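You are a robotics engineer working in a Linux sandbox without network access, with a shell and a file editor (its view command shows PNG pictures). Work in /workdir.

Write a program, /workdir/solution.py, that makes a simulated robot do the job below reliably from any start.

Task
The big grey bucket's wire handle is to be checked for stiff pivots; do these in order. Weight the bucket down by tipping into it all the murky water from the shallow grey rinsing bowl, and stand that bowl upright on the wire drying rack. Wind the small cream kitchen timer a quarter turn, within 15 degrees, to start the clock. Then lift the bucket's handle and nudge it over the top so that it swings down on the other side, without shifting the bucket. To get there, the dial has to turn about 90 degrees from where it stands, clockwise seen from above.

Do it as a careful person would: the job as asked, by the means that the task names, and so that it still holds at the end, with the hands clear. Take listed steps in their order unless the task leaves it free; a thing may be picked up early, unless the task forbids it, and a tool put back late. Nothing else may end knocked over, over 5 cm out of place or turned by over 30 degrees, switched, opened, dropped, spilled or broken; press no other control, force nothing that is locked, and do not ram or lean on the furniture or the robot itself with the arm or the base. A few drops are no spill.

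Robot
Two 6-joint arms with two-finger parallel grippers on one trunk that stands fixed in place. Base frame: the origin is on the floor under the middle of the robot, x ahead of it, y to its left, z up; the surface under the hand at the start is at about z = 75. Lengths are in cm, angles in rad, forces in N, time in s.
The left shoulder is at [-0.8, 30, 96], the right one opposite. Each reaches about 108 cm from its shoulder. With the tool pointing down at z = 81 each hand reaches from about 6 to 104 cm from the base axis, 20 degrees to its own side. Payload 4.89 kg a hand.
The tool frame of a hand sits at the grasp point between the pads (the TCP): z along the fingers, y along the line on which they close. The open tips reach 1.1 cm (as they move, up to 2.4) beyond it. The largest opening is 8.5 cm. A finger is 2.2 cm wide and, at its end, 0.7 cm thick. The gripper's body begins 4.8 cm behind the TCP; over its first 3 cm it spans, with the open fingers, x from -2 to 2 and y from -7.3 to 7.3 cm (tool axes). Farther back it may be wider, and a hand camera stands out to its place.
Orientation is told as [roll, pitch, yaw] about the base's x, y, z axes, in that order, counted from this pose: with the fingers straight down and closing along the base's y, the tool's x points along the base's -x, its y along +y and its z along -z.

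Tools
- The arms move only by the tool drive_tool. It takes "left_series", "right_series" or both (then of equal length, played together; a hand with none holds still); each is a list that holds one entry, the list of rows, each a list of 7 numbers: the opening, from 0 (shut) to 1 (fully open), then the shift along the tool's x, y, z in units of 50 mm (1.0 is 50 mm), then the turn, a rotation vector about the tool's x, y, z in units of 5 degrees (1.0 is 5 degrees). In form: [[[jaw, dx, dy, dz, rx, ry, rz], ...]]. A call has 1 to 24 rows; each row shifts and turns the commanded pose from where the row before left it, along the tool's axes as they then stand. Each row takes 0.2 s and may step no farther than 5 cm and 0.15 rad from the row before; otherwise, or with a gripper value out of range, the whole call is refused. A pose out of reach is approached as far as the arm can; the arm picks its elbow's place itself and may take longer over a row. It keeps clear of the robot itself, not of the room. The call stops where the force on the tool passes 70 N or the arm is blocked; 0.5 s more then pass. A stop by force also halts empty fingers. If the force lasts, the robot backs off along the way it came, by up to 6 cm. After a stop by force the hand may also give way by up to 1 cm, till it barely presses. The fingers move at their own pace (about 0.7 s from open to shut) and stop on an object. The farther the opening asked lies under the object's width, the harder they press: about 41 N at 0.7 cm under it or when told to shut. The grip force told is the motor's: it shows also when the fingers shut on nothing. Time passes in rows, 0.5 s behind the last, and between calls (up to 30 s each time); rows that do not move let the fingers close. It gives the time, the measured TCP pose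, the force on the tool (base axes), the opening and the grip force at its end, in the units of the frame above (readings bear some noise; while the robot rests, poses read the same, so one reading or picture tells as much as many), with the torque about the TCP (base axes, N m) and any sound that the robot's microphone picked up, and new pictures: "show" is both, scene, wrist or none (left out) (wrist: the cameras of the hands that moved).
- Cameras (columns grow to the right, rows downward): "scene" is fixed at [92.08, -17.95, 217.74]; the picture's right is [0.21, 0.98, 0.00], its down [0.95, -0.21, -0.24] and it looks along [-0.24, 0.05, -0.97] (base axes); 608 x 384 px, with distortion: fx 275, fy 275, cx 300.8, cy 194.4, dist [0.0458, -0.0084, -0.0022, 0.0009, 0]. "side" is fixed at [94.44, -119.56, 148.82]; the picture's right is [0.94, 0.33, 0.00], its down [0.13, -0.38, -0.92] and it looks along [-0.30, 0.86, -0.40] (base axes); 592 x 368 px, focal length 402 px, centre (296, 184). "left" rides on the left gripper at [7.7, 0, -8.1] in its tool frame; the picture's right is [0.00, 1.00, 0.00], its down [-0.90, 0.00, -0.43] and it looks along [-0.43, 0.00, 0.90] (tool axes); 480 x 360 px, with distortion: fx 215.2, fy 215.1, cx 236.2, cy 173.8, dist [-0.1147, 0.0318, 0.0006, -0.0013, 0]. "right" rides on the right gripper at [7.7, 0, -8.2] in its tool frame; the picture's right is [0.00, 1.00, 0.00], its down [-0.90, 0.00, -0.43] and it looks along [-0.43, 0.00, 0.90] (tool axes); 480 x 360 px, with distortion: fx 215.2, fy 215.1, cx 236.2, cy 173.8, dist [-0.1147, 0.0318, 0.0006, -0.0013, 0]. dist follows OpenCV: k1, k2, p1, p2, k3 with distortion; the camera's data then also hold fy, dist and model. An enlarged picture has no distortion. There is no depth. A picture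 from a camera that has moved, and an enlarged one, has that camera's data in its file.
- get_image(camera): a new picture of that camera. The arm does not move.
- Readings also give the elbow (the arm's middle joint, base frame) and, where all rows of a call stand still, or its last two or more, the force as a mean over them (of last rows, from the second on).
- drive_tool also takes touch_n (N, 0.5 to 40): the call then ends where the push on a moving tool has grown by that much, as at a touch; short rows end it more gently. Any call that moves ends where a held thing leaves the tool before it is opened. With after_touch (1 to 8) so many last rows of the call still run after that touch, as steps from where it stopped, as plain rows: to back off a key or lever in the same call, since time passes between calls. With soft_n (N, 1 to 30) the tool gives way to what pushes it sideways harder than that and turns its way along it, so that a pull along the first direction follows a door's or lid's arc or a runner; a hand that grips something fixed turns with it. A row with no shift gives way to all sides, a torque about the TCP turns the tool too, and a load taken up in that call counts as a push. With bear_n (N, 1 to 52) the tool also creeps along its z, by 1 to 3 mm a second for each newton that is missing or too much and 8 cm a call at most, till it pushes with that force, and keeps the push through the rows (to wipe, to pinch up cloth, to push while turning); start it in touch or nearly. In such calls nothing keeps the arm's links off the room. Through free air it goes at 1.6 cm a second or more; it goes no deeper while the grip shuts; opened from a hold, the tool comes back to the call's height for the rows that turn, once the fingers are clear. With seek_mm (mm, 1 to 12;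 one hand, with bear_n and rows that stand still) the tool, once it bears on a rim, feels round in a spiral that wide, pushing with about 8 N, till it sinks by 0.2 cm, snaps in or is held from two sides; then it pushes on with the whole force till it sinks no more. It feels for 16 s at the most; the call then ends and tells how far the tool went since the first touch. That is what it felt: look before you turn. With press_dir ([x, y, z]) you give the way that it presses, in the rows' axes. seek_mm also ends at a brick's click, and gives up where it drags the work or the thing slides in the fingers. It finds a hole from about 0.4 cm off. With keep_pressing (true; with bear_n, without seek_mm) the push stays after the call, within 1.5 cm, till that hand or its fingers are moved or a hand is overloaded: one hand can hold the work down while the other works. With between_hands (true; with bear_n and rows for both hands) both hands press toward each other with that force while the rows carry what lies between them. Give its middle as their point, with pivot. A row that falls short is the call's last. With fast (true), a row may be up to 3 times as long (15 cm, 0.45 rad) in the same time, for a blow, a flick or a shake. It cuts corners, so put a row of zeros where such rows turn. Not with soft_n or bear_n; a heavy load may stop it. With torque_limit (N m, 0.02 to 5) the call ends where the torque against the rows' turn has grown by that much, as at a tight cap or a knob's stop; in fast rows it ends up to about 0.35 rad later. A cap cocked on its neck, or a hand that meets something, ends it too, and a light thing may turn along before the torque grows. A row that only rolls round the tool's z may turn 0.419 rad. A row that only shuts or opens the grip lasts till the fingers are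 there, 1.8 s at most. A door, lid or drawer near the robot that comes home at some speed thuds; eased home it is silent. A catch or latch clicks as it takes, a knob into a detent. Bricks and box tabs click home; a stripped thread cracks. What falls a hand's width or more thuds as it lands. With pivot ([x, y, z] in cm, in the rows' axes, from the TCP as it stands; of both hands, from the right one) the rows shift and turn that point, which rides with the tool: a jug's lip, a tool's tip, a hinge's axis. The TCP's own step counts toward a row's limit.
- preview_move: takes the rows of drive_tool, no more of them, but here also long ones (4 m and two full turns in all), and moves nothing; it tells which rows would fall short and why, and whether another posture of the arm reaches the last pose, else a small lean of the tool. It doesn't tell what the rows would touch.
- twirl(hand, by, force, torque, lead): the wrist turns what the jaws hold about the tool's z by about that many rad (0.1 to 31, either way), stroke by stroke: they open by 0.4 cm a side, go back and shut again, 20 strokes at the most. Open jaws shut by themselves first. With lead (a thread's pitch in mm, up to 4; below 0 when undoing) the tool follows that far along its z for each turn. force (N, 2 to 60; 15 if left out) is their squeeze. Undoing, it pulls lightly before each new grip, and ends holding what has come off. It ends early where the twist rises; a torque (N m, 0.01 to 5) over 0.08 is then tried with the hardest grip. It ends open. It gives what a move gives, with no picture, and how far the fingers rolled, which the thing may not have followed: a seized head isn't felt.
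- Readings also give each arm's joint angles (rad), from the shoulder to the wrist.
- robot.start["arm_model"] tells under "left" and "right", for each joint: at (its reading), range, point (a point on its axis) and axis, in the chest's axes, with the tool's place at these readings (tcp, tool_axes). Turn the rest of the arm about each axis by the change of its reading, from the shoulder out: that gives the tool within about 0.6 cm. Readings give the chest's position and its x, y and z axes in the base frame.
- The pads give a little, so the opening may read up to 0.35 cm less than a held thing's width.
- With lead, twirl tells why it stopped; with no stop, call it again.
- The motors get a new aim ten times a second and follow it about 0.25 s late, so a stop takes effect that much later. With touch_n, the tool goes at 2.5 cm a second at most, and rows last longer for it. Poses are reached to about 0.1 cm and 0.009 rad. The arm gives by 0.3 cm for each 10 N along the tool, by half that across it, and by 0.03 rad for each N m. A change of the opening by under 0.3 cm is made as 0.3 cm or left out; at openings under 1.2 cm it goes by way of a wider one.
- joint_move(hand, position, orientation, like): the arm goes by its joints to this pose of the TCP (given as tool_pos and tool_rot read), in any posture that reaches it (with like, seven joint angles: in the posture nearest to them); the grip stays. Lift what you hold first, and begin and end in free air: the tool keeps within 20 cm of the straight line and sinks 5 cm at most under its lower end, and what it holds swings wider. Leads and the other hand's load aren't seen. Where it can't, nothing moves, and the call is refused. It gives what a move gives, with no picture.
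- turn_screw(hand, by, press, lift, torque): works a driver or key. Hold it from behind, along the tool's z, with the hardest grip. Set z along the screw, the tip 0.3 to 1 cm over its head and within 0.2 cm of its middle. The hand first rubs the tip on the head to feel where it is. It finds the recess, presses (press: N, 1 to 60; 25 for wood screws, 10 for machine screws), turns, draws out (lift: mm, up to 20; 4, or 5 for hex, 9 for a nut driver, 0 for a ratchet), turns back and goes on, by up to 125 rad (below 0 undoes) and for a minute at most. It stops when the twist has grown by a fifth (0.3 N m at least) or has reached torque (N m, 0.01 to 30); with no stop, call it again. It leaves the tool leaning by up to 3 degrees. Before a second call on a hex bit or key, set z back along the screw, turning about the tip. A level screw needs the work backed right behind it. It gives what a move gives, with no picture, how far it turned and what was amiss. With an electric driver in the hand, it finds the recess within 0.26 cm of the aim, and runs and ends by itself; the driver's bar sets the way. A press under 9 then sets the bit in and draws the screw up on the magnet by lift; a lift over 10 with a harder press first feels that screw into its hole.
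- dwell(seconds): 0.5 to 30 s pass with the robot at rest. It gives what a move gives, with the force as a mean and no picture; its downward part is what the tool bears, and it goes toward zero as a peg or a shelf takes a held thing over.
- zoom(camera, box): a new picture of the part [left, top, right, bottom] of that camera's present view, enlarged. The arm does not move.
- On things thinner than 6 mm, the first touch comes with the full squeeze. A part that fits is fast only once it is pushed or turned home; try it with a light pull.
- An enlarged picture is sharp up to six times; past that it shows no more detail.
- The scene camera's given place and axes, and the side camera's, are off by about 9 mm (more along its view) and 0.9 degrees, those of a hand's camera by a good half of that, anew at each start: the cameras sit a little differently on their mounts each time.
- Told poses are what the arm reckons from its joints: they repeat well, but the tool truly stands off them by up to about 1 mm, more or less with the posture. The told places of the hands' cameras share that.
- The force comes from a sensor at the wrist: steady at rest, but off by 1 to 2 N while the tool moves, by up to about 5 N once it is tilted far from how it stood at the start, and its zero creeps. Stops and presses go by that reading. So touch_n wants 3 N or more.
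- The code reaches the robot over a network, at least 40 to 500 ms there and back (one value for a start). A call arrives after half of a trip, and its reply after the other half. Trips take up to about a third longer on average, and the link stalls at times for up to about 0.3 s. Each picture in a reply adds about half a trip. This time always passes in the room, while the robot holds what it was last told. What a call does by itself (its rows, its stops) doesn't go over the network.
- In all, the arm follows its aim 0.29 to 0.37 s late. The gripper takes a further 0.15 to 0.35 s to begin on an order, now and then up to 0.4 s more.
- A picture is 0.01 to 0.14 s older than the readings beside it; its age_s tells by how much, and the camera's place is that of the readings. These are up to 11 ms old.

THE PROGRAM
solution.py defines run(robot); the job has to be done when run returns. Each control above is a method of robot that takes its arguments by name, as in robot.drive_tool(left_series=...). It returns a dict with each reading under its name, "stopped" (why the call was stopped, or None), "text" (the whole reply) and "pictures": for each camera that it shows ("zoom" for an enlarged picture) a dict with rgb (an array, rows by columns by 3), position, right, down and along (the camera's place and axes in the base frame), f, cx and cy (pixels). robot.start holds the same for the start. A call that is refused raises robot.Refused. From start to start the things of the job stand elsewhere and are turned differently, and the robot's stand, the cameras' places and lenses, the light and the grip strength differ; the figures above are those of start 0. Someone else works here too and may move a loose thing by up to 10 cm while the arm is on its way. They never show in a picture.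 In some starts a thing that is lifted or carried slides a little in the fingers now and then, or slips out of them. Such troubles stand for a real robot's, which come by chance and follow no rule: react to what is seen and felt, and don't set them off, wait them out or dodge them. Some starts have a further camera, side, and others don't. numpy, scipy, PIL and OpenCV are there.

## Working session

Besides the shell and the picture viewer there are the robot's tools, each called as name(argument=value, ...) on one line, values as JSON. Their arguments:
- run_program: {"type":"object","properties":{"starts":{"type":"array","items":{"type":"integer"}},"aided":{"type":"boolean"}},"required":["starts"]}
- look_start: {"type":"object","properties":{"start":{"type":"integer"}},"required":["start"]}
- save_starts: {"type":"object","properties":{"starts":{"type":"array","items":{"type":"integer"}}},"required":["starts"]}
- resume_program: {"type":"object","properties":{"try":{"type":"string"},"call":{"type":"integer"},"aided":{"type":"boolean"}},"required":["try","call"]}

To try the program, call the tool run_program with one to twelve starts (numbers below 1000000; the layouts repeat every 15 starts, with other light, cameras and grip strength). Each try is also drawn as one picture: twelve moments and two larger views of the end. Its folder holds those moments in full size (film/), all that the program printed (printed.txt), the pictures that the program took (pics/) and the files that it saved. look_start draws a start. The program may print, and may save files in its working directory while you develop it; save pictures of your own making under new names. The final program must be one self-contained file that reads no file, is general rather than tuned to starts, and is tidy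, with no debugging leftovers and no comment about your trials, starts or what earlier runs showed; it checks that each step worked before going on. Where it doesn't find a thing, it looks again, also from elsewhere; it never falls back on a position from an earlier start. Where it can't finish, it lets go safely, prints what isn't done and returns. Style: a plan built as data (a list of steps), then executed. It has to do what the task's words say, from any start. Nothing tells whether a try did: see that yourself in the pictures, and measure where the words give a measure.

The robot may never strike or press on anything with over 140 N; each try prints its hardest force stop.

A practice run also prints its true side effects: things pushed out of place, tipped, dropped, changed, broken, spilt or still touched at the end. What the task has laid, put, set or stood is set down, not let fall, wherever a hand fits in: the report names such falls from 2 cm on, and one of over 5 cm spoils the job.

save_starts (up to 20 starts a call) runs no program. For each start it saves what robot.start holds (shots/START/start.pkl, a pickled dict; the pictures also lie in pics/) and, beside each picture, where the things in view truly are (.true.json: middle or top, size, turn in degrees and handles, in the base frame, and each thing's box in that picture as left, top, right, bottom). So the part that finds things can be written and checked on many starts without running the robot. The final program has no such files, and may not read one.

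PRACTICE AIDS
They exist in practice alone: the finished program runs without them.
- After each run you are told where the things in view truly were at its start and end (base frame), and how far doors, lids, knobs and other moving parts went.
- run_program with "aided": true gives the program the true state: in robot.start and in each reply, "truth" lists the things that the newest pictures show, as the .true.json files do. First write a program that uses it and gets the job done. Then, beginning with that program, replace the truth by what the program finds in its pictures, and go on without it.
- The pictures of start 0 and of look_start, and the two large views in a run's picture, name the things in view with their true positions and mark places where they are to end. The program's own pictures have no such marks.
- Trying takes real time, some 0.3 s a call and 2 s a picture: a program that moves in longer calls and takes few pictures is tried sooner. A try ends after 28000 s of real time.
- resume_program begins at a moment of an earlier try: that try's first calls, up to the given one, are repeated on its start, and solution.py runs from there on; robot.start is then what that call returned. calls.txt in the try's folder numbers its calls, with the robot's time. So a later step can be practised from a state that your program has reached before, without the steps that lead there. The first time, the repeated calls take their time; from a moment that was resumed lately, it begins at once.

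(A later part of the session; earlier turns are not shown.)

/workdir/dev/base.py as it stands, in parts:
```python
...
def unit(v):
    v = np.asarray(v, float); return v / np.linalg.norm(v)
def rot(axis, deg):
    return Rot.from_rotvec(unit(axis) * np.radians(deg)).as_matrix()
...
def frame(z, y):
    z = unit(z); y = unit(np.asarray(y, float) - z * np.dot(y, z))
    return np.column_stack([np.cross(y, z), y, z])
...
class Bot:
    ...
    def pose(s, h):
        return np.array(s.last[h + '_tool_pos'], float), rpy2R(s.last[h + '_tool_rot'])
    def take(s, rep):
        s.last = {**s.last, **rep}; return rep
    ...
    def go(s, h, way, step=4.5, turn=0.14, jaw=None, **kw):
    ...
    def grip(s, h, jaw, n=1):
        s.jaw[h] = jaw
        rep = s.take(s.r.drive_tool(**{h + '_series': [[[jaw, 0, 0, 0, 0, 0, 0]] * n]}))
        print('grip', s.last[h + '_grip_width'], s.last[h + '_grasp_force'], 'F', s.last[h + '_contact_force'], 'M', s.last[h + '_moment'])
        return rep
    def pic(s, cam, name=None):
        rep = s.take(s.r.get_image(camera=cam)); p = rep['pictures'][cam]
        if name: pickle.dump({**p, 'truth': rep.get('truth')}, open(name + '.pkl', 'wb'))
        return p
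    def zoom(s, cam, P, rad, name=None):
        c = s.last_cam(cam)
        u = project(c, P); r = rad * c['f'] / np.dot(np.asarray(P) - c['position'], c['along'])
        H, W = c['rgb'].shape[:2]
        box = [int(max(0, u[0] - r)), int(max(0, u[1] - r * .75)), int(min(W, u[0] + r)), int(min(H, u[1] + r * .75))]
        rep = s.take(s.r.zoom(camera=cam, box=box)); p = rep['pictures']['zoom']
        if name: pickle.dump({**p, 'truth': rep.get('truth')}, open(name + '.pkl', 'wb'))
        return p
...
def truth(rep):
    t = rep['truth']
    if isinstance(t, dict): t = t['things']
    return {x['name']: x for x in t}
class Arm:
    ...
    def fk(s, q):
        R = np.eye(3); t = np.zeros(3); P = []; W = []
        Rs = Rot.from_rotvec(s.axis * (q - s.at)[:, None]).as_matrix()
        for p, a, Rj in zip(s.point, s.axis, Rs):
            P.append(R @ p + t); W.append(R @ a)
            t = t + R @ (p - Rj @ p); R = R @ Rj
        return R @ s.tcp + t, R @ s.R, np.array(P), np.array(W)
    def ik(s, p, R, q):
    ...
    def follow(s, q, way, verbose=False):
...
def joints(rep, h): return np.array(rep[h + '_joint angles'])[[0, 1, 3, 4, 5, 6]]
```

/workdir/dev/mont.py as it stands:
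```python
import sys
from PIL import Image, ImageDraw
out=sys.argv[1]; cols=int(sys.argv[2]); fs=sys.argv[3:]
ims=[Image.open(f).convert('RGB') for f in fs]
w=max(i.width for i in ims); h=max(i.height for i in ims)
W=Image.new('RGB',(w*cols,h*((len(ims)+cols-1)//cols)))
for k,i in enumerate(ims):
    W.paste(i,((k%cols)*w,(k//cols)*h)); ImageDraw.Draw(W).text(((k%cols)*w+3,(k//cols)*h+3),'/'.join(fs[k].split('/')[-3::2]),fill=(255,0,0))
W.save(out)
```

```bash
cd /workdir/dev && cat > e2.py <<'E'
def run(robot):
    b = Bot(robot); T = truth(robot.start)
    first = True
    for tilt, r, dz in ((15, 7.45, -0.6), (30, 7.4, -0.4), (45, 7.4, -0.45), (60, 7.5, -0.35)):
        t = T['grey rinsing bowl']; c = np.array(t['centre']); c[2] = 81.4
        H = rot(Z, (t['yaw'] + 90 + 90) % 180 - 90)
        z = H @ rot(Y, -tilt) @ -Z; R = frame(z, H @ X); p = c + H @ [-r, 0, dz]
        print('=== tilt', tilt)
        if first: b.go('right', [(np.array([75, -28, 115]), R)], jaw=0.55)
        first = False
        b.go('right', [(p - 5 * z + 3 * Z, R), (p - 4 * z, R)], jaw=0.55)
        b.go('right', [(p, R)], step=1, touch_n=4)
        b.grip('right', 0)
        b.zoom('side', c, 16); print(truth(b.last)['grey rinsing bowl'])
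        p, R = b.pose('right')
        b.go('right', [(p + 4 * Z, R)], step=0.7)
        rep = b.take(robot.dwell(seconds=1.5)); print(rep['right_contact_force'], rep['right_moment'], rep['right_grip_width'])
        b.zoom('side', c, 16); print(truth(b.last)['grey rinsing bowl'])
        b.pic('right')
        b.go('right', [(p, R)], step=0.7)
        b.grip('right', 0.55)
        b.go('right', [(p - 4 * z, R), (p - 5 * z + 3 * Z, R)], step=2)
        b.pic('side'); T = truth(b.last); print(T['grey rinsing bowl'])
E
cat base.py e2.py > ../solution.py
```

```text
(no output)
```

run_program(starts=[0], aided=true)

```text
start 0: the program ran to its end; ended at 73 s after 49 calls; force stops 0; side effects: spotted pot tipped; spotted pot was pushed out of place; picture: runs/003_start0/film.png
truly, at the start (base frame, cm): grey rinsing bowl middle [104.7, -17.0, 78.2], turned -50.0 degrees; slop bucket middle [44.6, 9.9, 88.2], turned -1.0 degrees; wire drying rack top [43.0, -18.0, 77.2], turned -90.0 degrees; dial middle [40.9, -62.6, 79.8], turned to 0.0 degrees (shut 0.0, open 355.0); slop bucket handle middle [44.3, -3.4, 98.8], turned to 93.0 degrees (shut 93.0, open -93.0)
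truly, at the end (base frame, cm): grey rinsing bowl middle [104.7, -17.1, 78.2], turned -50.0 degrees; slop bucket middle [44.6, 9.9, 88.2], turned -1.0 degrees; wire drying rack top [43.0, -18.0, 77.2], turned -90.0 degrees; dial middle [40.9, -62.6, 79.8], turned to 0.0 degrees (shut 0.0, open 355.0); slop bucket handle middle [44.3, -3.4, 98.8], turned to 93.0 degrees (shut 93.0, open -93.0); wooden round brush middle [108.8, -30.3, 76.1], turned -105.0 degrees; small test tile middle [88.6, -41.1, 75.2], turned -72.0 degrees; paint palette middle [110.8, -41.9, 75.6], turned -90.0 degrees; lilac turntable middle [68.9, -30.4, 78.2], turned to 285.5 degrees (shut 0.0, open 360.0); banding wheel middle [68.9, -30.4, 76.1], turned -90.0 degrees; tall smoky vase middle [123.5, -14.7, 85.8], turned -90.0 degrees; wide glaze brush middle [126.6, -31.3, 85.5], turned 175.0 degrees; thick grey brush middle [126.6, -33.2, 85.7], turned -171.0 degrees; lid middle [86.2, -60.2, 89.3], turned -100.0 degrees; black paint cup middle [80.0, 2.0, 77.8], turned -90.0 degrees; foam dabber middle [75.5, -53.1, 75.6], turned 6.0 degrees
truly, parts that move: dial turns from 0 (shut) to 355 (open) degrees: 0 at the start, 0 to 0 on the way, 0 at the end; slop bucket handle turns from 93 (shut) to -93 (open) degrees: 93 at the start, 93 to 93 on the way, 93 at the end; lilac turntable turns from 0 (shut) to 360 (open) degrees: -0 at the start, -0 to 285.5 on the way, 285.5 at the end
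4.72
grip 1.41 40.7 F [-0.2, -0.3, -0.6] M [-0.09, 0.05, 0.09]
{'name': 'grey rinsing bowl', 'centre': [104.7, -17.1, 78.2], 'size': [21.8, 17.0, 6.4], 'yaw': -50.0, 'tilt': 0, 'foot_top_z': [75.0, 81.4]}
right t 48.1 at [ 98.91 -21.82  84.9 ] err [ 0.07  0.   -0.02] rot [ 0.22 -0.26 -0.06] F [0.2, -1.8, -4.1] M [-0.03, 0.2, 0.15] w 1.41
[0.5, -1.8, -4.0] [-0.03, 0.24, 0.19] 1.41
{'name': 'grey rinsing bowl', 'centre': [104.8, -17.1, 82.2], 'size': [21.8, 17.0, 6.4], 'yaw': -50.0, 'tilt': 0, 'foot_top_z': [79.0, 85.5]}
right t 53.0 at [ 98.79 -21.83  80.89] err [-0.05 -0.01 -0.03] rot [ 0.22 -0.26 -0.06] F [0.2, -1.0, -3.0] M [-0.1, 0.23, 0.12] w 1.41
grip 4.64 0.0 F [-0.6, -1.8, -0.2] M [0.15, -0.1, 0.12]
right t 56.4 at [ 96.17 -24.07  87.43] err [ 0.04  0.02 -0.03] rot [-0.18  0.22 -0.  ] F [-0.1, -0.2, -1.0] M [0.05, -0.11, 0.02] w 4.64
{'name': 'grey rinsing bowl', 'centre': [104.7, -17.1, 78.2], 'size': [21.8, 17.0, 6.4], 'yaw': -50.0, 'tilt': 0, 'foot_top_z': [75.0, 81.4]}
=== tilt 60
STOP stopped in row 3 (right hand): the arm was blocked (forearm on something outside); the commanded pose is now the measured one
right t 58.2 at [ 95.96 -24.56  86.39] err [-0.34 -0.41  3.34] rot [-1.49  1.6  -0.08] F [-0.4, -2.0, 1.0] M [0.03, 0.04, 0.16] w 4.64
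STOP stopped in row 3 (right hand): the arm was blocked (forearm on something outside); the commanded pose is now the measured one
right t 60.7 at [ 97.47 -23.78  88.  ] err [-1.48 -1.86  6.95] rot [-1.37 -0.24 -0.03] F [-0.9, -2.1, -0.9] M [0.17, -0.18, 0.13] w 4.64
grip 0.0 30.9 F [-0.4, -2.4, -0.8] M [0.19, -0.14, 0.2]
{'name': 'grey rinsing bowl', 'centre': [104.7, -17.1, 78.2], 'size': [21.8, 17.0, 6.4], 'yaw': -50.0, 'tilt': 0, 'foot_top_z': [75.0, 81.4]}
right t 64.7 at [ 97.46 -23.8   92.01] err [-0.02 -0.03 -0.01] rot [0. 0. 0.] F [-0.3, -2.4, 0.0] M [0.12, -0.05, 0.21] w 0.0
[-0.3, -2.2, 0.1] [0.09, -0.03, 0.18] 0.0
{'name': 'grey rinsing bowl', 'centre': [104.7, -17.1, 78.2], 'size': [21.8, 17.0, 6.4], 'yaw': -50.0, 'tilt': 0, 'foot_top_z': [75.0, 81.4]}
right t 69.7 at [ 97.47 -23.75  88.05] err [-0.01  0.02  0.03] rot [0. 0. 0.] F [-0.2, -1.7, -0.5] M [0.13, -0.08, 0.17] w 0.0
grip 4.72 0.1 F [0.0, -1.7, -0.6] M [0.13, -0.08, 0.2]
right t 73.0 at [ 94.08 -26.53  93.52] err [-0.08  0.02  0.  ] rot [0. 0. 0.] F [0.1, -2.1, -1.2] M [0.19, -0.12, 0.21] w 4.72
{'name': 'grey rinsing bowl', 'centre': [104.7, -17.1, 78.2], 'size': [21.8, 17.0, 6.4], 'yaw': -50.0, 'tilt': 0, 'foot_top_z': [75.0, 81.4]}
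```

```bash
cd /workdir/runs/003_start0; cut -c1-200 printed.txt | head -50; ls pics/*.png | tr '\n' ' '; cd pics;  python3 /workdir/dev/mont.py /workdir/pics/a.png 2 $(ls *zoom.png | head -6)
```

```text
=== tilt 15
right t 2.8 at [ 74.97 -27.96 114.96] err [-0.03  0.04 -0.04] rot [-0.16  0.37  0.21] F [-0.4, -0.5, -0.2] M [0.05, -0.09, 0.01] w 4.72
right t 5.6 at [ 98.36 -22.53  84.82] err [ 0.16 -0.08  0.16] rot [ 0.12 -0.14 -0.31] F [0.4, -0.7, -0.4] M [0.09, 0.02, 0.06] w 4.72
right t 8.1 at [ 99.04 -21.78  80.76] err [ 0.05  0.01 -0.04] rot [ 0.04 -0.05  0.1 ] F [-0.2, -1.2, 0.1] M [0.15, -0.03, 0.04] w 4.72
grip 1.6 41.0 F [-0.2, -1.0, 3.0] M [0.56, -0.41, 0.11]
{'name': 'grey rinsing bowl', 'centre': [104.8, -16.9, 78.3], 'size': [21.8, 17.0, 6.4], 'yaw': -50.0, 'tilt': 1, 'foot_top_z': [74.9, 81.6]}
right t 12.4 at [ 99.04 -21.7   84.7 ] err [-0.09  0.05 -0.25] rot [-0.86  0.84 -0.06] F [0.4, -0.7, -3.9] M [-0.03, 0.17, 0.03] w 1.64
[0.2, -0.5, -3.7] [-0.05, 0.15, 0.02] 1.64
{'name': 'grey rinsing bowl', 'centre': [103.6, -17.9, 79.7], 'size': [21.8, 17.0, 6.4], 'yaw': -50.0, 'tilt': 21, 'foot_top_z': [73.6, 85.8]}
right t 17.4 at [ 99.16 -21.8   81.13] err [ 0.03 -0.05  0.18] rot [ 0.36 -0.6  -0.29] F [0.0, -2.0, 1.5] M [0.27, -0.27, -0.04] w 1.6
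grip 4.72 0.1 F [0.0, -1.6, -0.3] M [0.2, -0.03, 0.06]
right t 21.2 at [ 98.2  -22.54  88.62] err [ 0.06  0.04 -0.16] rot [-0.25  0.47  0.34] F [-0.3, -0.8, -0.2] M [0.1, -0.07, 0.0] w 4.72
{'name': 'grey rinsing bowl', 'centre': [104.8, -17.0, 78.2], 'size': [21.8, 17.0, 6.4], 'yaw': -50.0, 'tilt': 0, 'foot_top_z': [75.0, 81.4]}
=== tilt 30
right t 23.0 at [ 97.65 -23.02  84.53] err [0.05 0.02 0.07] rot [ 0.12  0.22 -0.31] F [-0.3, -1.3, 0.4] M [0.12, -0.06, 0.08] w 4.72
right t 25.5 at [ 99.11 -21.76  80.94] err [-0.02 -0.   -0.06] rot [-0.09 -0.25  0.21] F [0.7, -0.6, 0.1] M [0.04, 0.06, 0.08] w 4.72
grip 1.55 40.5 F [0.4, -1.4, -0.1] M [0.12, 0.07, 0.09]
{'name': 'grey rinsing bowl', 'centre': [104.9, -16.9, 78.2], 'size': [21.8, 17.0, 6.4], 'yaw': -50.0, 'tilt': 0, 'foot_top_z': [75.0, 81.4]}
right t 30.2 at [ 99.11 -21.7   84.87] err [ 0.    0.07 -0.02] rot [-0.45  0.44 -0.  ] F [-0.1, -1.0, -3.8] M [-0.08, 0.17, 0.04] w 1.45
[-0.5, -1.6, -4.3] [0.02, 0.11, 0.07] 1.45
{'name': 'grey rinsing bowl', 'centre': [104.2, -17.5, 80.5], 'size': [21.8, 17.0, 6.4], 'yaw': -50.0, 'tilt': 14, 'foot_top_z': [75.3, 85.7]}
right t 35.1 at [ 99.1  -21.8   81.31] err [-0.01 -0.03  0.42] rot [ 1.02 -1.47  0.01] F [-1.2, -2.3, 3.3] M [0.43, -0.39, 0.08] w 1.51
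grip 4.72 0.2 F [0.0, -0.8, 0.0] M [0.07, -0.03, 0.07]
right t 39.4 at [ 97.45 -23.23  87.77] err [ 0.26  0.15 -0.45] rot [-1.47  1.91 -0.  ] F [0.0, -0.9, -0.3] M [0.09, -0.05, 0.06] w 4.72
{'name': 'grey rinsing bowl', 'centre': [104.6, -17.1, 78.2], 'size': [21.8, 17.0, 6.4], 'yaw': -50.0, 'tilt': 0, 'foot_top_z': [75.0, 81.4]}
=== tilt 45
right t 41.4 at [ 96.77 -23.66  83.81] err [0.01 0.01 0.03] rot [-0.01  0.1  -0.08] F [0.1, -1.6, 0.1] M [0.13, -0.03, 0.15] w 4.72
right t 43.9 at [ 98.84 -21.82  80.97] err [-0.09  0.04  0.02] rot [-0.01  0.1  -0.08] F [0.0, -1.6, -0.4] M [0.14, -0.07, 0.14] w 4.72
grip 1.41 40.7 F [-0.2, -0.3, -0.6] M [-0.09, 0.05, 0.09]
{'name': 'grey rinsing bowl', 'centre': [104.7, -17.1, 78.2], 'size': [21.8, 17.0, 6.4], 'yaw': -50.0, 'tilt': 0, 'foot_top_z': [75.0, 81.4]}
right t 48.1 at [ 98.91 -21.82  84.9 ] err [ 0.07  0.   -0.02] rot [ 0.22 -0.26 -0.06] F [0.2, -1.8, -4.1] M [-0.03, 0.2, 0.15] w 1.41
[0.5, -1.8, -4.0] [-0.03, 0.24, 0.19] 1.41
{'name': 'grey rinsing bowl', 'centre': [104.8, -17.1, 82.2], 'size': [21.8, 17.0, 6.4], 'yaw': -50.0, 'tilt': 0, 'foot_top_z': [79.0, 85.5]}
right t 53.0 at [ 98.79 -21.83  80.89] err [-0.05 -0.01 -0.03] rot [ 0.22 -0.26 -0.06] F [0.2, -1.0, -3.0] M [-0.1, 0.23, 0.12] w 1.41
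grip 4.64 0.0 F [-0.6, -1.8, -0.2] M [0.15, -0.1, 0.12]
right t 56.4 at [ 96.17 -24.07  87.43] err [ 0.04  0.02 -0.03] rot [-0.18  0.22 -0.  ] F [-0.1, -0.2, -1.0] M [0.05, -0.11, 0.02] w 4.64
{'name': 'grey rinsing bowl', 'centre': [104.7, -17.1, 78.2], 'size': [21.8, 17.0, 6.4], 'yaw': -50.0, 'tilt': 0, 'foot_top_z': [75.0, 81.4]}
=== tilt 60
STOP stopped in row 3 (right hand): the arm was blocked (forearm on something outside); the commanded pose is now the measured one
right t 58.2 at [ 95.96 -24.56  86.39] err [-0.34 -0.41  3.34] rot [-1.49  1.6  -0.08] F [-0.4, -2.0, 1.0] M [0.03, 0.04, 0.16] w 4.64
STOP stopped in row 3 (right hand): the arm was blocked (forearm on something outside); the commanded pose is now the measured one
right t 60.7 at [ 97.47 -23.78  88.  ] err [-1.48 -1.86  6.95] rot [-1.37 -0.24 -0.03] F [-0.9, -2.1, -0.9] M [0.17, -0.18, 0.13] w 4.64
grip 0.0 30.9 F [-0.4, -2.4, -0.8] M [0.19, -0.14, 0.2]
{'name': 'grey rinsing bowl', 'centre': [104.7, -17.1, 78.2], 'size': [21.8, 17.0, 6.4], 'yaw': -50.0, 'tilt': 0, 'foot_top_z': [75.0, 81.4]}
right t 64.7 at [ 97.46 -23.8   92.01] err [-0.02 -0.03 -0.01] rot [0. 0. 0.] F [-0.3, -2.4, 0.0] M [0.12, -0.05, 0.21] w 0.0
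[-0.3, -2.2, 0.1] [0.09, -0.03, 0.18] 0.0
{'name': 'grey rinsing bowl', 'centre': [104.7, -17.1, 78.2], 'size': [21.8, 17.0, 6.4], 'yaw': -50.0, 'tilt': 0, 'foot_top_z': [75.0, 81.4]}
right t 69.7 at [ 97.47 -23.75  88.05] err [-0.01  0.02  0.03] rot [0. 0. 0.] F [-0.2, -1.7, -0.5] M [0.13, -0.08, 0.17] w 0.0
grip 4.72 0.1 F [0.0, -1.7, -0.6] M [0.13, -0.08, 0.2]
right t 73.0 at [ 94.08 -26.53  93.52] err [-0.08  0.02  0.  ] rot [0. 0. 0.] F [0.1, -2.1, -1.2] M [0.19, -0.12, 0.21] w 4.72
pics/000_left.png pics/000_right.png pics/000_scene.png pics/000_side.png pics/006_zoom.png pics/010_zoom.png pics/011_right.png pics/016_side.png pics/021_zoom.png pics/025_zoom.png pics/026_right.png pics/031_side.png pics/036_zoom.png pics/040_zoom.png pics/041_right.png pics/046_side.png pics/051_zoom.png pics/054_zoom.png pics/055_right.png pics/061_side.png 
```

View /workdir/pics/a.png

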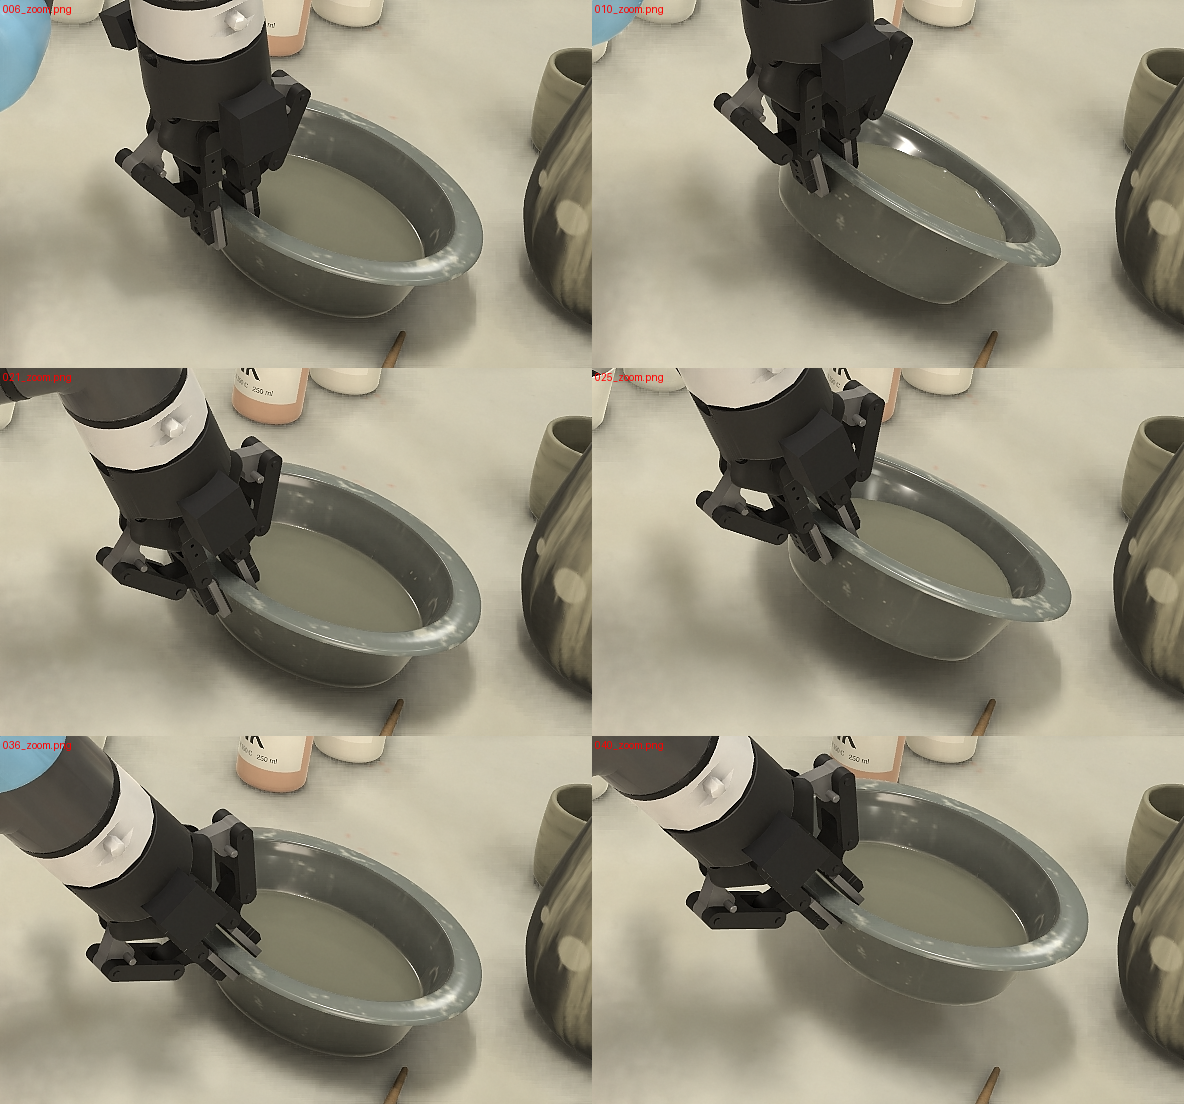

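View /workdir/runs/003_start0/film.png

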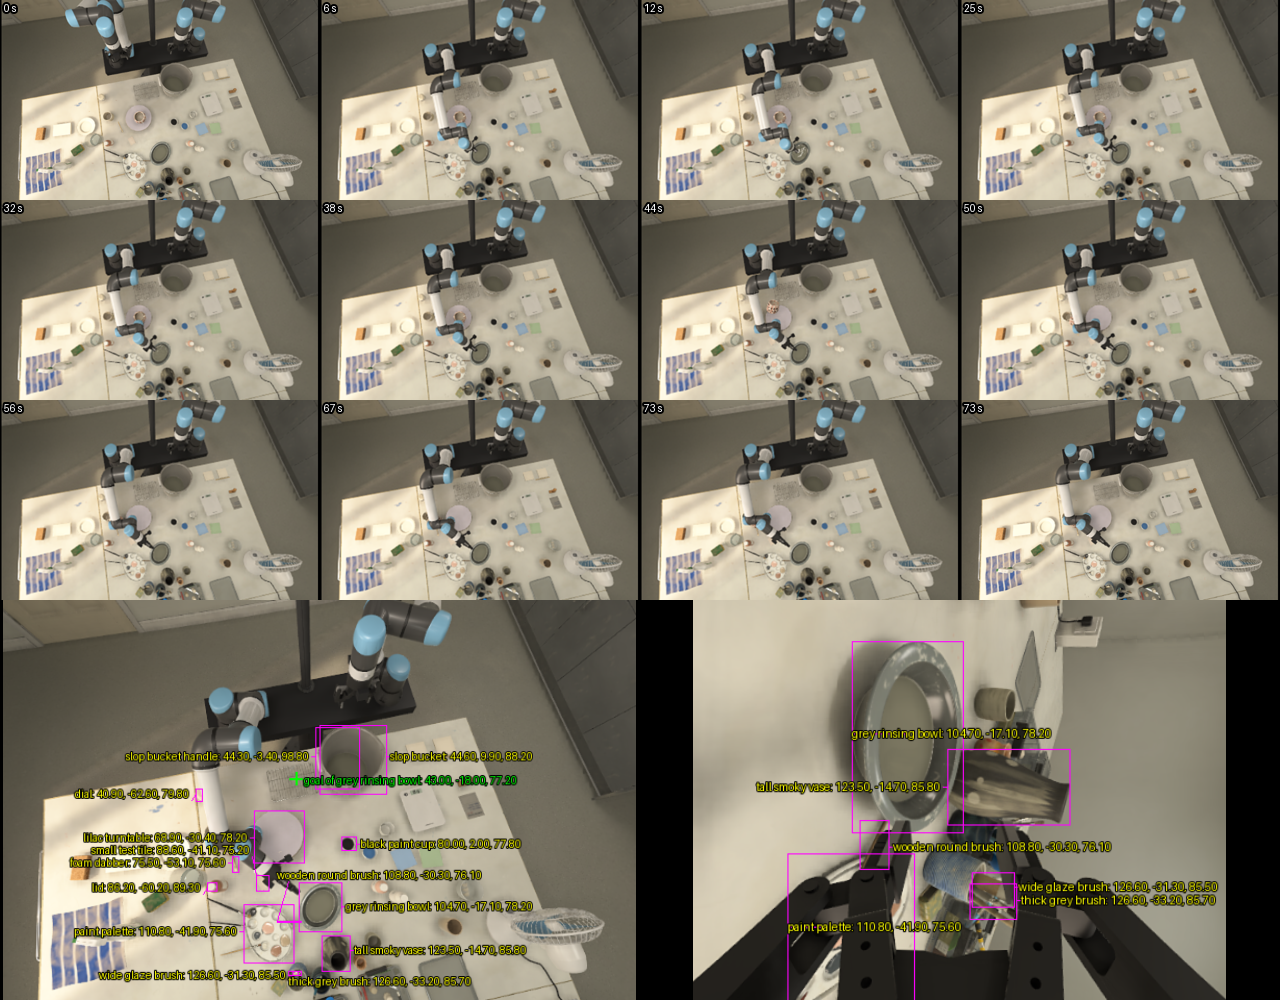

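```bash
cd /workdir/runs/003_start0/pics; python3 /workdir/dev/mont.py /workdir/pics/a.png 2 031_side.png 046_side.png 041_right.png 051_zoom.png; cat 041_right.json; cat 040_zoom.json
```

```text
{"position": [89.66, -19.57, 90.71], "right": [0.544, 0.4542, 0.7055], "down": [0.3451, -0.8876, 0.3053], "along": [0.7648, 0.0773, -0.6395], "f": 215.2, "cx": 236.2, "cy": 173.8, "fy": 215.1, "dist": [-0.1147, 0.0318, 0.0006, -0.0013, 0], "model": "radial", "age_s": 0.033}{"position": [94.44, -119.56, 148.82], "right": [0.9434, 0.3318, 0.0], "down": [0.1334, -0.3792, -0.9157], "along": [-0.3038, 0.8638, -0.402], "f": 1718.8, "cx": -367.3, "cy": -184.0, "age_s": 0.119}
```

View /workdir/pics/a.png

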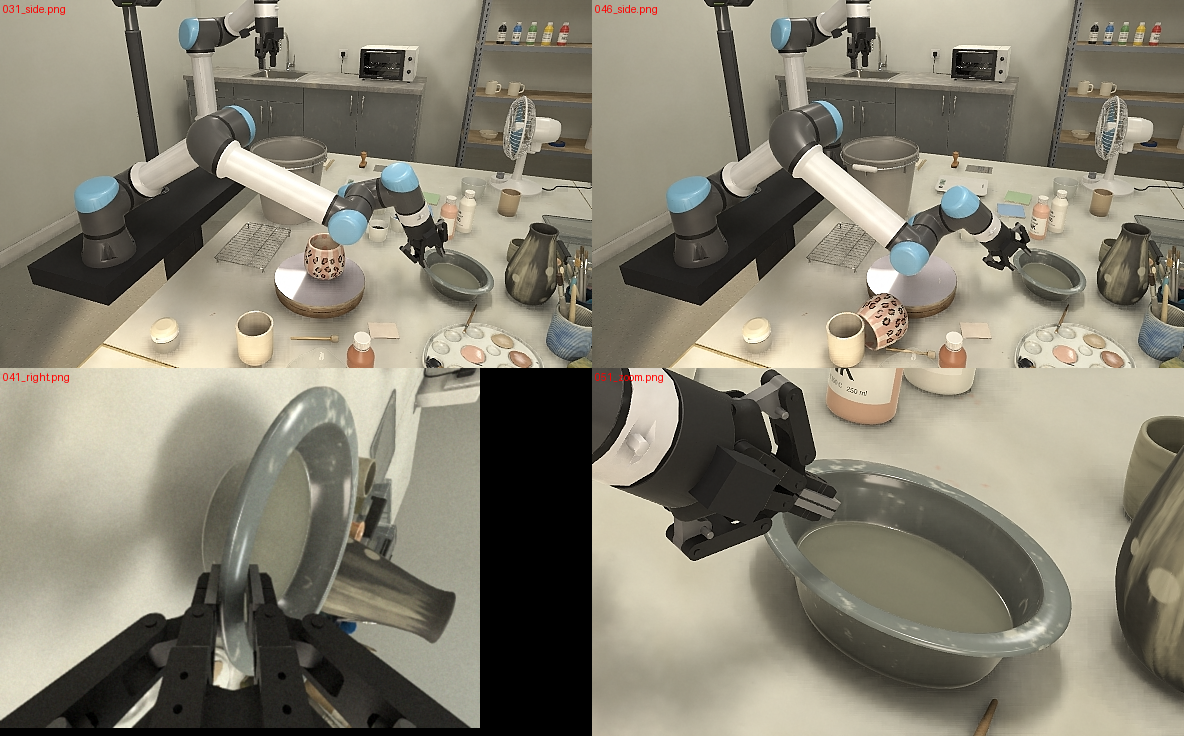

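```bash
cd /workdir/dev && cat >> base.py <<'E'
def body(A, q):
    p, R, P, W = A.fk(q); w = p - 24.2 * R[:, 2]
    a = unit(P[4] - P[3]); d = unit(w - P[4])
    links = [(P[2], P[3], 4.0, 10), (P[3] - 2 * a, P[4], 4.0, 5), (P[4] - d, w + d, 4.0, 5), (w - 2 * R[:, 2], p - 11 * R[:, 2], 4.0, 5)]
    pts = np.vstack([np.linspace(u, v, n) for u, v, r, n in links]); rad = np.concatenate([[r] * n for u, v, r, n in links])
    return pts, rad
def cyl_gap(pts, rad, c, r, top):
    dr = np.linalg.norm(pts[:, :2] - np.asarray(c)[:2], axis=1) - r; dz = pts[:, 2] - top
    return (np.where((dr > 0) & (dz > 0), np.hypot(dr, dz), np.maximum(dr, dz)) - rad).min()
def bowl_grip(off, side=1, tilt=45, a=9.8, b=7.4, dz=-0.45):
    """tool pose in the bowl frame (origin rim centre, x short axis, y long axis)"""
    n = rot(Z, off) @ X; h = np.hypot(b * n[0], a * n[1])
    p = -np.array([b * b * n[0], a * a * n[1], 0]) / h + dz * Z
    return p, frame(rot(Z, off) @ rot(Y, -tilt) @ -Z, side * n)
E
cat > k2.py <<'E'
from base import *
st=pickle.load(open('/workdir/shots/0/start.pkl','rb'))
A=Arm(st,'right'); q0=joints(st,'right')
for sh in ((0,0),(0,-5),(-5,0),(-5,-5)):
  sh=np.array([*sh,0]); print(sh)
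  for tilt in (42,45):
   for off in (0,10,15,20,25,30,40):
    g,G=bowl_grip(off,tilt=tilt); H=rot(Z,40); p=np.array([104.7,-17,81.4])+sh+H@g; R=H@G
    q=A.follow(q0,[(np.array([75,-30,115.]),R),(p,R)]); q,ok=A.ik(p,R,q)
    pts,rad=body(A,q)
    print(tilt,off,ok,np.degrees(q).round(),'low %.1f pot %.1f bottle %.1f'%((pts[:20,2]-4).min(),cyl_gap(pts,rad,np.array([69.7,-28.7,0])+sh,5.8,89.7),cyl_gap(pts,rad,np.array([86.2,-60.2,0])+sh,2.7,90.1)))
E
python3 k2.py
```

```text
[0 0 0]
42 0 True [ -3.  65.  57. 155.  63.  56.] low 88.9 pot 0.1 bottle 9.9
42 10 True [ -5.  68.  49. 144.  57.  43.] low 89.9 pot 3.8 bottle 6.4
42 15 True [ -6.  70.  43. 137.  54.  37.] low 90.5 pot 6.0 bottle 5.0
42 20 True [ -7.  73.  35. 129.  52.  30.] low 91.2 pot 8.2 bottle 4.1
42 25 True [ -7.  78.  25. 119.  50.  24.] low 92.0 pot 10.4 bottle 3.7
42 30 True [ -7.  88.   3. 102.  49.  17.] low 92.8 pot 12.6 bottle 3.8
42 40 False [-8. 97.  2. 78. 48.  4.] low 76.9 pot 10.7 bottle -0.8
45 0 True [ -3.  65.  58. 160.  61.  57.] low 87.6 pot -1.0 bottle 9.5
45 10 True [ -5.  68.  50. 148.  54.  44.] low 88.6 pot 3.3 bottle 5.7
45 15 True [ -6.  71.  44. 140.  52.  38.] low 89.3 pot 5.5 bottle 4.2
45 20 True [ -7.  73.  37. 132.  49.  31.] low 90.1 pot 7.8 bottle 3.0
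45 25 True [ -8.  77.  28. 122.  48.  24.] low 90.9 pot 10.1 bottle 2.4
45 30 True [ -8.  85.  10. 107.  46.  17.] low 91.8 pot 12.4 bottle 2.6
45 40 False [-8. 97.  2. 79. 45.  3.] low 77.2 pot 11.1 bottle -1.6
[ 0 -5  0]
42 0 True [ -6.  64.  59. 155.  61.  52.] low 89.1 pot 0.1 bottle 11.0
42 10 True [ -8.  67.  50. 142.  55.  40.] low 90.2 pot 3.7 bottle 7.5
42 15 True [ -9.  70.  44. 135.  53.  33.] low 90.9 pot 5.9 bottle 6.1
42 20 True [-10.  73.  36. 126.  51.  26.] low 91.7 pot 8.1 bottle 5.0
42 25 True [-10.  77.  26. 116.  50.  20.] low 92.5 pot 10.3 bottle 4.5
42 30 True [-11.  87.   4.  99.  49.  13.] low 93.3 pot 11.6 bottle 4.5
42 40 False [-11.  98.   2.  74.  48.  -0.] low 74.4 pot 9.7 bottle 0.2
45 0 True [ -7.  64.  60. 159.  59.  53.] low 87.8 pot -1.1 bottle 10.6
45 10 True [ -9.  67.  51. 146.  53.  41.] low 89.0 pot 3.0 bottle 6.9
45 15 True [-10.  70.  45. 138.  50.  34.] low 89.7 pot 5.3 bottle 5.3
45 20 True [-10.  73.  38. 129.  48.  27.] low 90.6 pot 7.6 bottle 4.1
45 25 True [-11.  77.  28. 119.  47.  20.] low 91.4 pot 10.0 bottle 3.4
45 30 True [-11.  85.  10. 104.  46.  12.] low 92.4 pot 12.3 bottle 3.4
45 40 False [-11.  98.   2.  74.  45.  -1.] low 74.6 pot 10.2 bottle -0.5
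[-5  0  0]
42 0 True [ -3.  59.  70. 163.  63.  56.] low 88.9 pot 0.1 bottle 9.9
42 10 True [ -5.  61.  64. 152.  57.  43.] low 89.9 pot 3.8 bottle 6.5
42 15 True [ -6.  63.  59. 145.  54.  37.] low 90.6 pot 6.0 bottle 5.1
42 20 True [ -7.  64.  54. 138.  52.  30.] low 91.3 pot 8.2 bottle 4.2
42 25 True [ -7.  67.  48. 130.  50.  23.] low 92.1 pot 10.4 bottle 3.8
42 30 True [ -8.  70.  41. 121.  49.  16.] low 92.9 pot 12.7 bottle 3.9
42 40 True [-8. 80. 17. 98. 48.  2.] low 94.6 pot 15.1 bottle 5.6
45 0 True [ -3.  59.  72. 167.  61.  56.] low 87.6 pot -1.0 bottle 9.5
45 10 True [ -6.  61.  65. 156.  54.  44.] low 88.7 pot 3.2 bottle 5.8
45 15 True [ -7.  63.  60. 149.  51.  37.] low 89.4 pot 5.5 bottle 4.3
45 20 True [ -8.  65.  55. 141.  49.  30.] low 90.1 pot 7.8 bottle 3.1
45 25 True [ -8.  67.  49. 132.  47.  23.] low 91.0 pot 10.1 bottle 2.6
45 30 True [ -8.  70.  42. 123.  46.  16.] low 91.9 pot 12.4 bottle 2.7
45 40 True [-9. 80. 18. 99. 45.  2.] low 93.8 pot 15.5 bottle 4.5
[-5 -5  0]
42 0 True [ -7.  58.  72. 162.  61.  52.] low 89.1 pot 0.1 bottle 11.1
42 10 True [ -9.  60.  65. 150.  55.  39.] low 90.3 pot 3.7 bottle 7.7
42 15 True [-10.  62.  60. 143.  53.  32.] low 91.0 pot 5.9 bottle 6.3
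42 20 True [-10.  64.  55. 135.  51.  26.] low 91.8 pot 8.1 bottle 5.2
42 25 True [-11.  66.  48. 127.  50.  19.] low 92.6 pot 10.4 bottle 4.7
42 30 True [-11.  69.  41. 118.  49.  12.] low 93.4 pot 12.6 bottle 4.7
42 40 True [-11.  80.  15.  95.  48.  -2.] low 94.9 pot 13.8 bottle 6.1
45 0 True [ -7.  58.  73. 166.  59.  53.] low 87.9 pot -1.1 bottle 10.8
45 10 True [ -9.  61.  66. 153.  52.  40.] low 89.1 pot 3.0 bottle 7.1
45 15 True [-10.  62.  61. 146.  50.  33.] low 89.8 pot 5.3 bottle 5.5
45 20 True [-11.  64.  56. 138.  48.  26.] low 90.7 pot 7.6 bottle 4.3
45 25 True [-11.  67.  49. 129.  47.  19.] low 91.6 pot 10.0 bottle 3.6
45 30 True [-12.  70.  42. 119.  46.  12.] low 92.5 pot 12.4 bottle 3.5
45 40 True [-12.  80.  17.  95.  45.  -3.] low 94.0 pot 14.0 bottle 5.1
```

```bash
cd /workdir/dev && cat > k3.py <<'E'
from base import *
st=pickle.load(open('/workdir/shots/0/start.pkl','rb'))
A=Arm(st,'right'); q0=joints(st,'right')
g,G=bowl_grip(15)
def tool(c,H): return np.array(c)+H@g, H@G
def pour(bk,h,t):
    H=rot(Z,h)@rot(Y,t); low=min(0,(H@[5.3,0,-6.4])[2]-(H@[8.5,0,0])[2])
    lip=np.array([bk[0],bk[1],103.5-low])+rot(Z,h)@[1,0,0]
    return tool(lip-H@[8.5,0,0],H)
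for bk in ((52,15),(44,6)):
 for h in (-40,0,40,80,100,120,140,160,180):
  q=A.follow(q0,[tool([80,-20,110],rot(Z,40))])
  q=A.follow(q,[pour(bk,h,0)]); out=[]
  for t in range(0,111,10):
    p,R=pour(bk,h,t); q,ok=A.ik(p,R,q); pts,rad=body(A,q)
    if t in (0,50,110): out.append('%d %s gap %.0f'%(ok,np.degrees(q).round().astype(int),cyl_gap(pts,rad,bk,15.5,101.5)))
  print(bk,h,*out)
E
python3 k3.py
```

```text
(52, 15) -40 0 [ 66  33  65  97 135 175] gap 13 1 [ 45  22  64  96  83 166] gap 22 1 [ 17  32  55  47  31 120] gap 17
(52, 15) 0 1 [ 58   9 107 152 119 123] gap 13 1 [ 39  17  68  87  78 119] gap 22 0 [ 22 112   2 -66  52  91] gap -5
(52, 15) 40 1 [ 30  -4 122 160  73  72] gap 13 1 [34 21 60 74 80 73] gap 22 0 [ 32 112   2 -66  80  80] gap -10
(52, 15) 80 1 [ 13   8 102 117  46  12] gap 13 1 [32 33 42 63 87 32] gap 22 0 [ 46 112   2 -66 114  70] gap -17
(52, 15) 100 1 [ 13  21  79  89  46 -16] gap 13 1 [33 41 28 57 91 13] gap 22 0 [ 52 112   2 -66 129  62] gap -17
(52, 15) 120 1 [ 16  39  48  62  52 -38] gap 13 0 [35 56  2 44 95 -5] gap 20 0 [ 57 112   2 -66 142  51] gap -12
(52, 15) 140 0 [ 15 112   2 -66  51 -53] gap 2 0 [ 30 112   2 -66  93 -13] gap -7 0 [ 61 112   2 -66 153  29] gap -8
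(52, 15) 160 0 [ 20 112   2 -66  60 -66] gap -1 0 [ 34 112   2 -66  98 -29] gap -11 0 [ 63  27 123 -66 155 -14] gap 16
(52, 15) 180 0 [ 26 112   2 -66  71 -75] gap -6 0 [ 38 112   2 -66 102 -46] gap -16 0 [ 63  32 115 -66 152 -53] gap 11
(44, 6) -40 0 [ 69  18  85  99 135 175] gap 13 1 [ 45   5  85 100  83 165] gap 22 1 [ 11  16  76  46  35 112] gap 17
(44, 6) 0 1 [ 61  -6 123 151 121 126] gap 13 1 [ 37   0  88  89  78 117] gap 22 0 [21 63  2 -5 60 89] gap 13
(44, 6) 40 1 [ 22 -25 137 151  67  65] gap 13 1 [30  4 82 78 81 70] gap 22 0 [ 31 112   2 -66  84  78] gap -9
(44, 6) 80 1 [  4  -9 115 105  45  -2] gap 13 1 [29 13 70 71 88 29] gap 22 0 [ 46 112   2 -66 113  68] gap -15
(44, 6) 100 1 [  6   7  96  85  48 -26] gap 13 1 [30 18 63 69 92 10] gap 22 0 [ 53 112   2 -66 127  61] gap -17
(44, 6) 120 1 [ 11  22  74  66  54 -44] gap 13 1 [32 23 56 69 96 -8] gap 22 0 [ 59 106   2 -47 136  48] gap -11
(44, 6) 140 1 [ 17  39  46  48  62 -58] gap 13 1 [ 35  27  51  69  98 -25] gap 22 1 [ 63  41  40  37 147  33] gap 17
(44, 6) 160 0 [ 18 112   2 -66  65 -68] gap 1 0 [ 33 112   2 -66 101 -36] gap -10 1 [ -91  -93   45    1   38 -140] gap 17
(44, 6) 180 0 [ 25 112   2 -66  76 -78] gap -5 0 [ 37 112   2 -66 105 -53] gap -14 1 [-87 -93  87 204 -27  18] gap 17
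```

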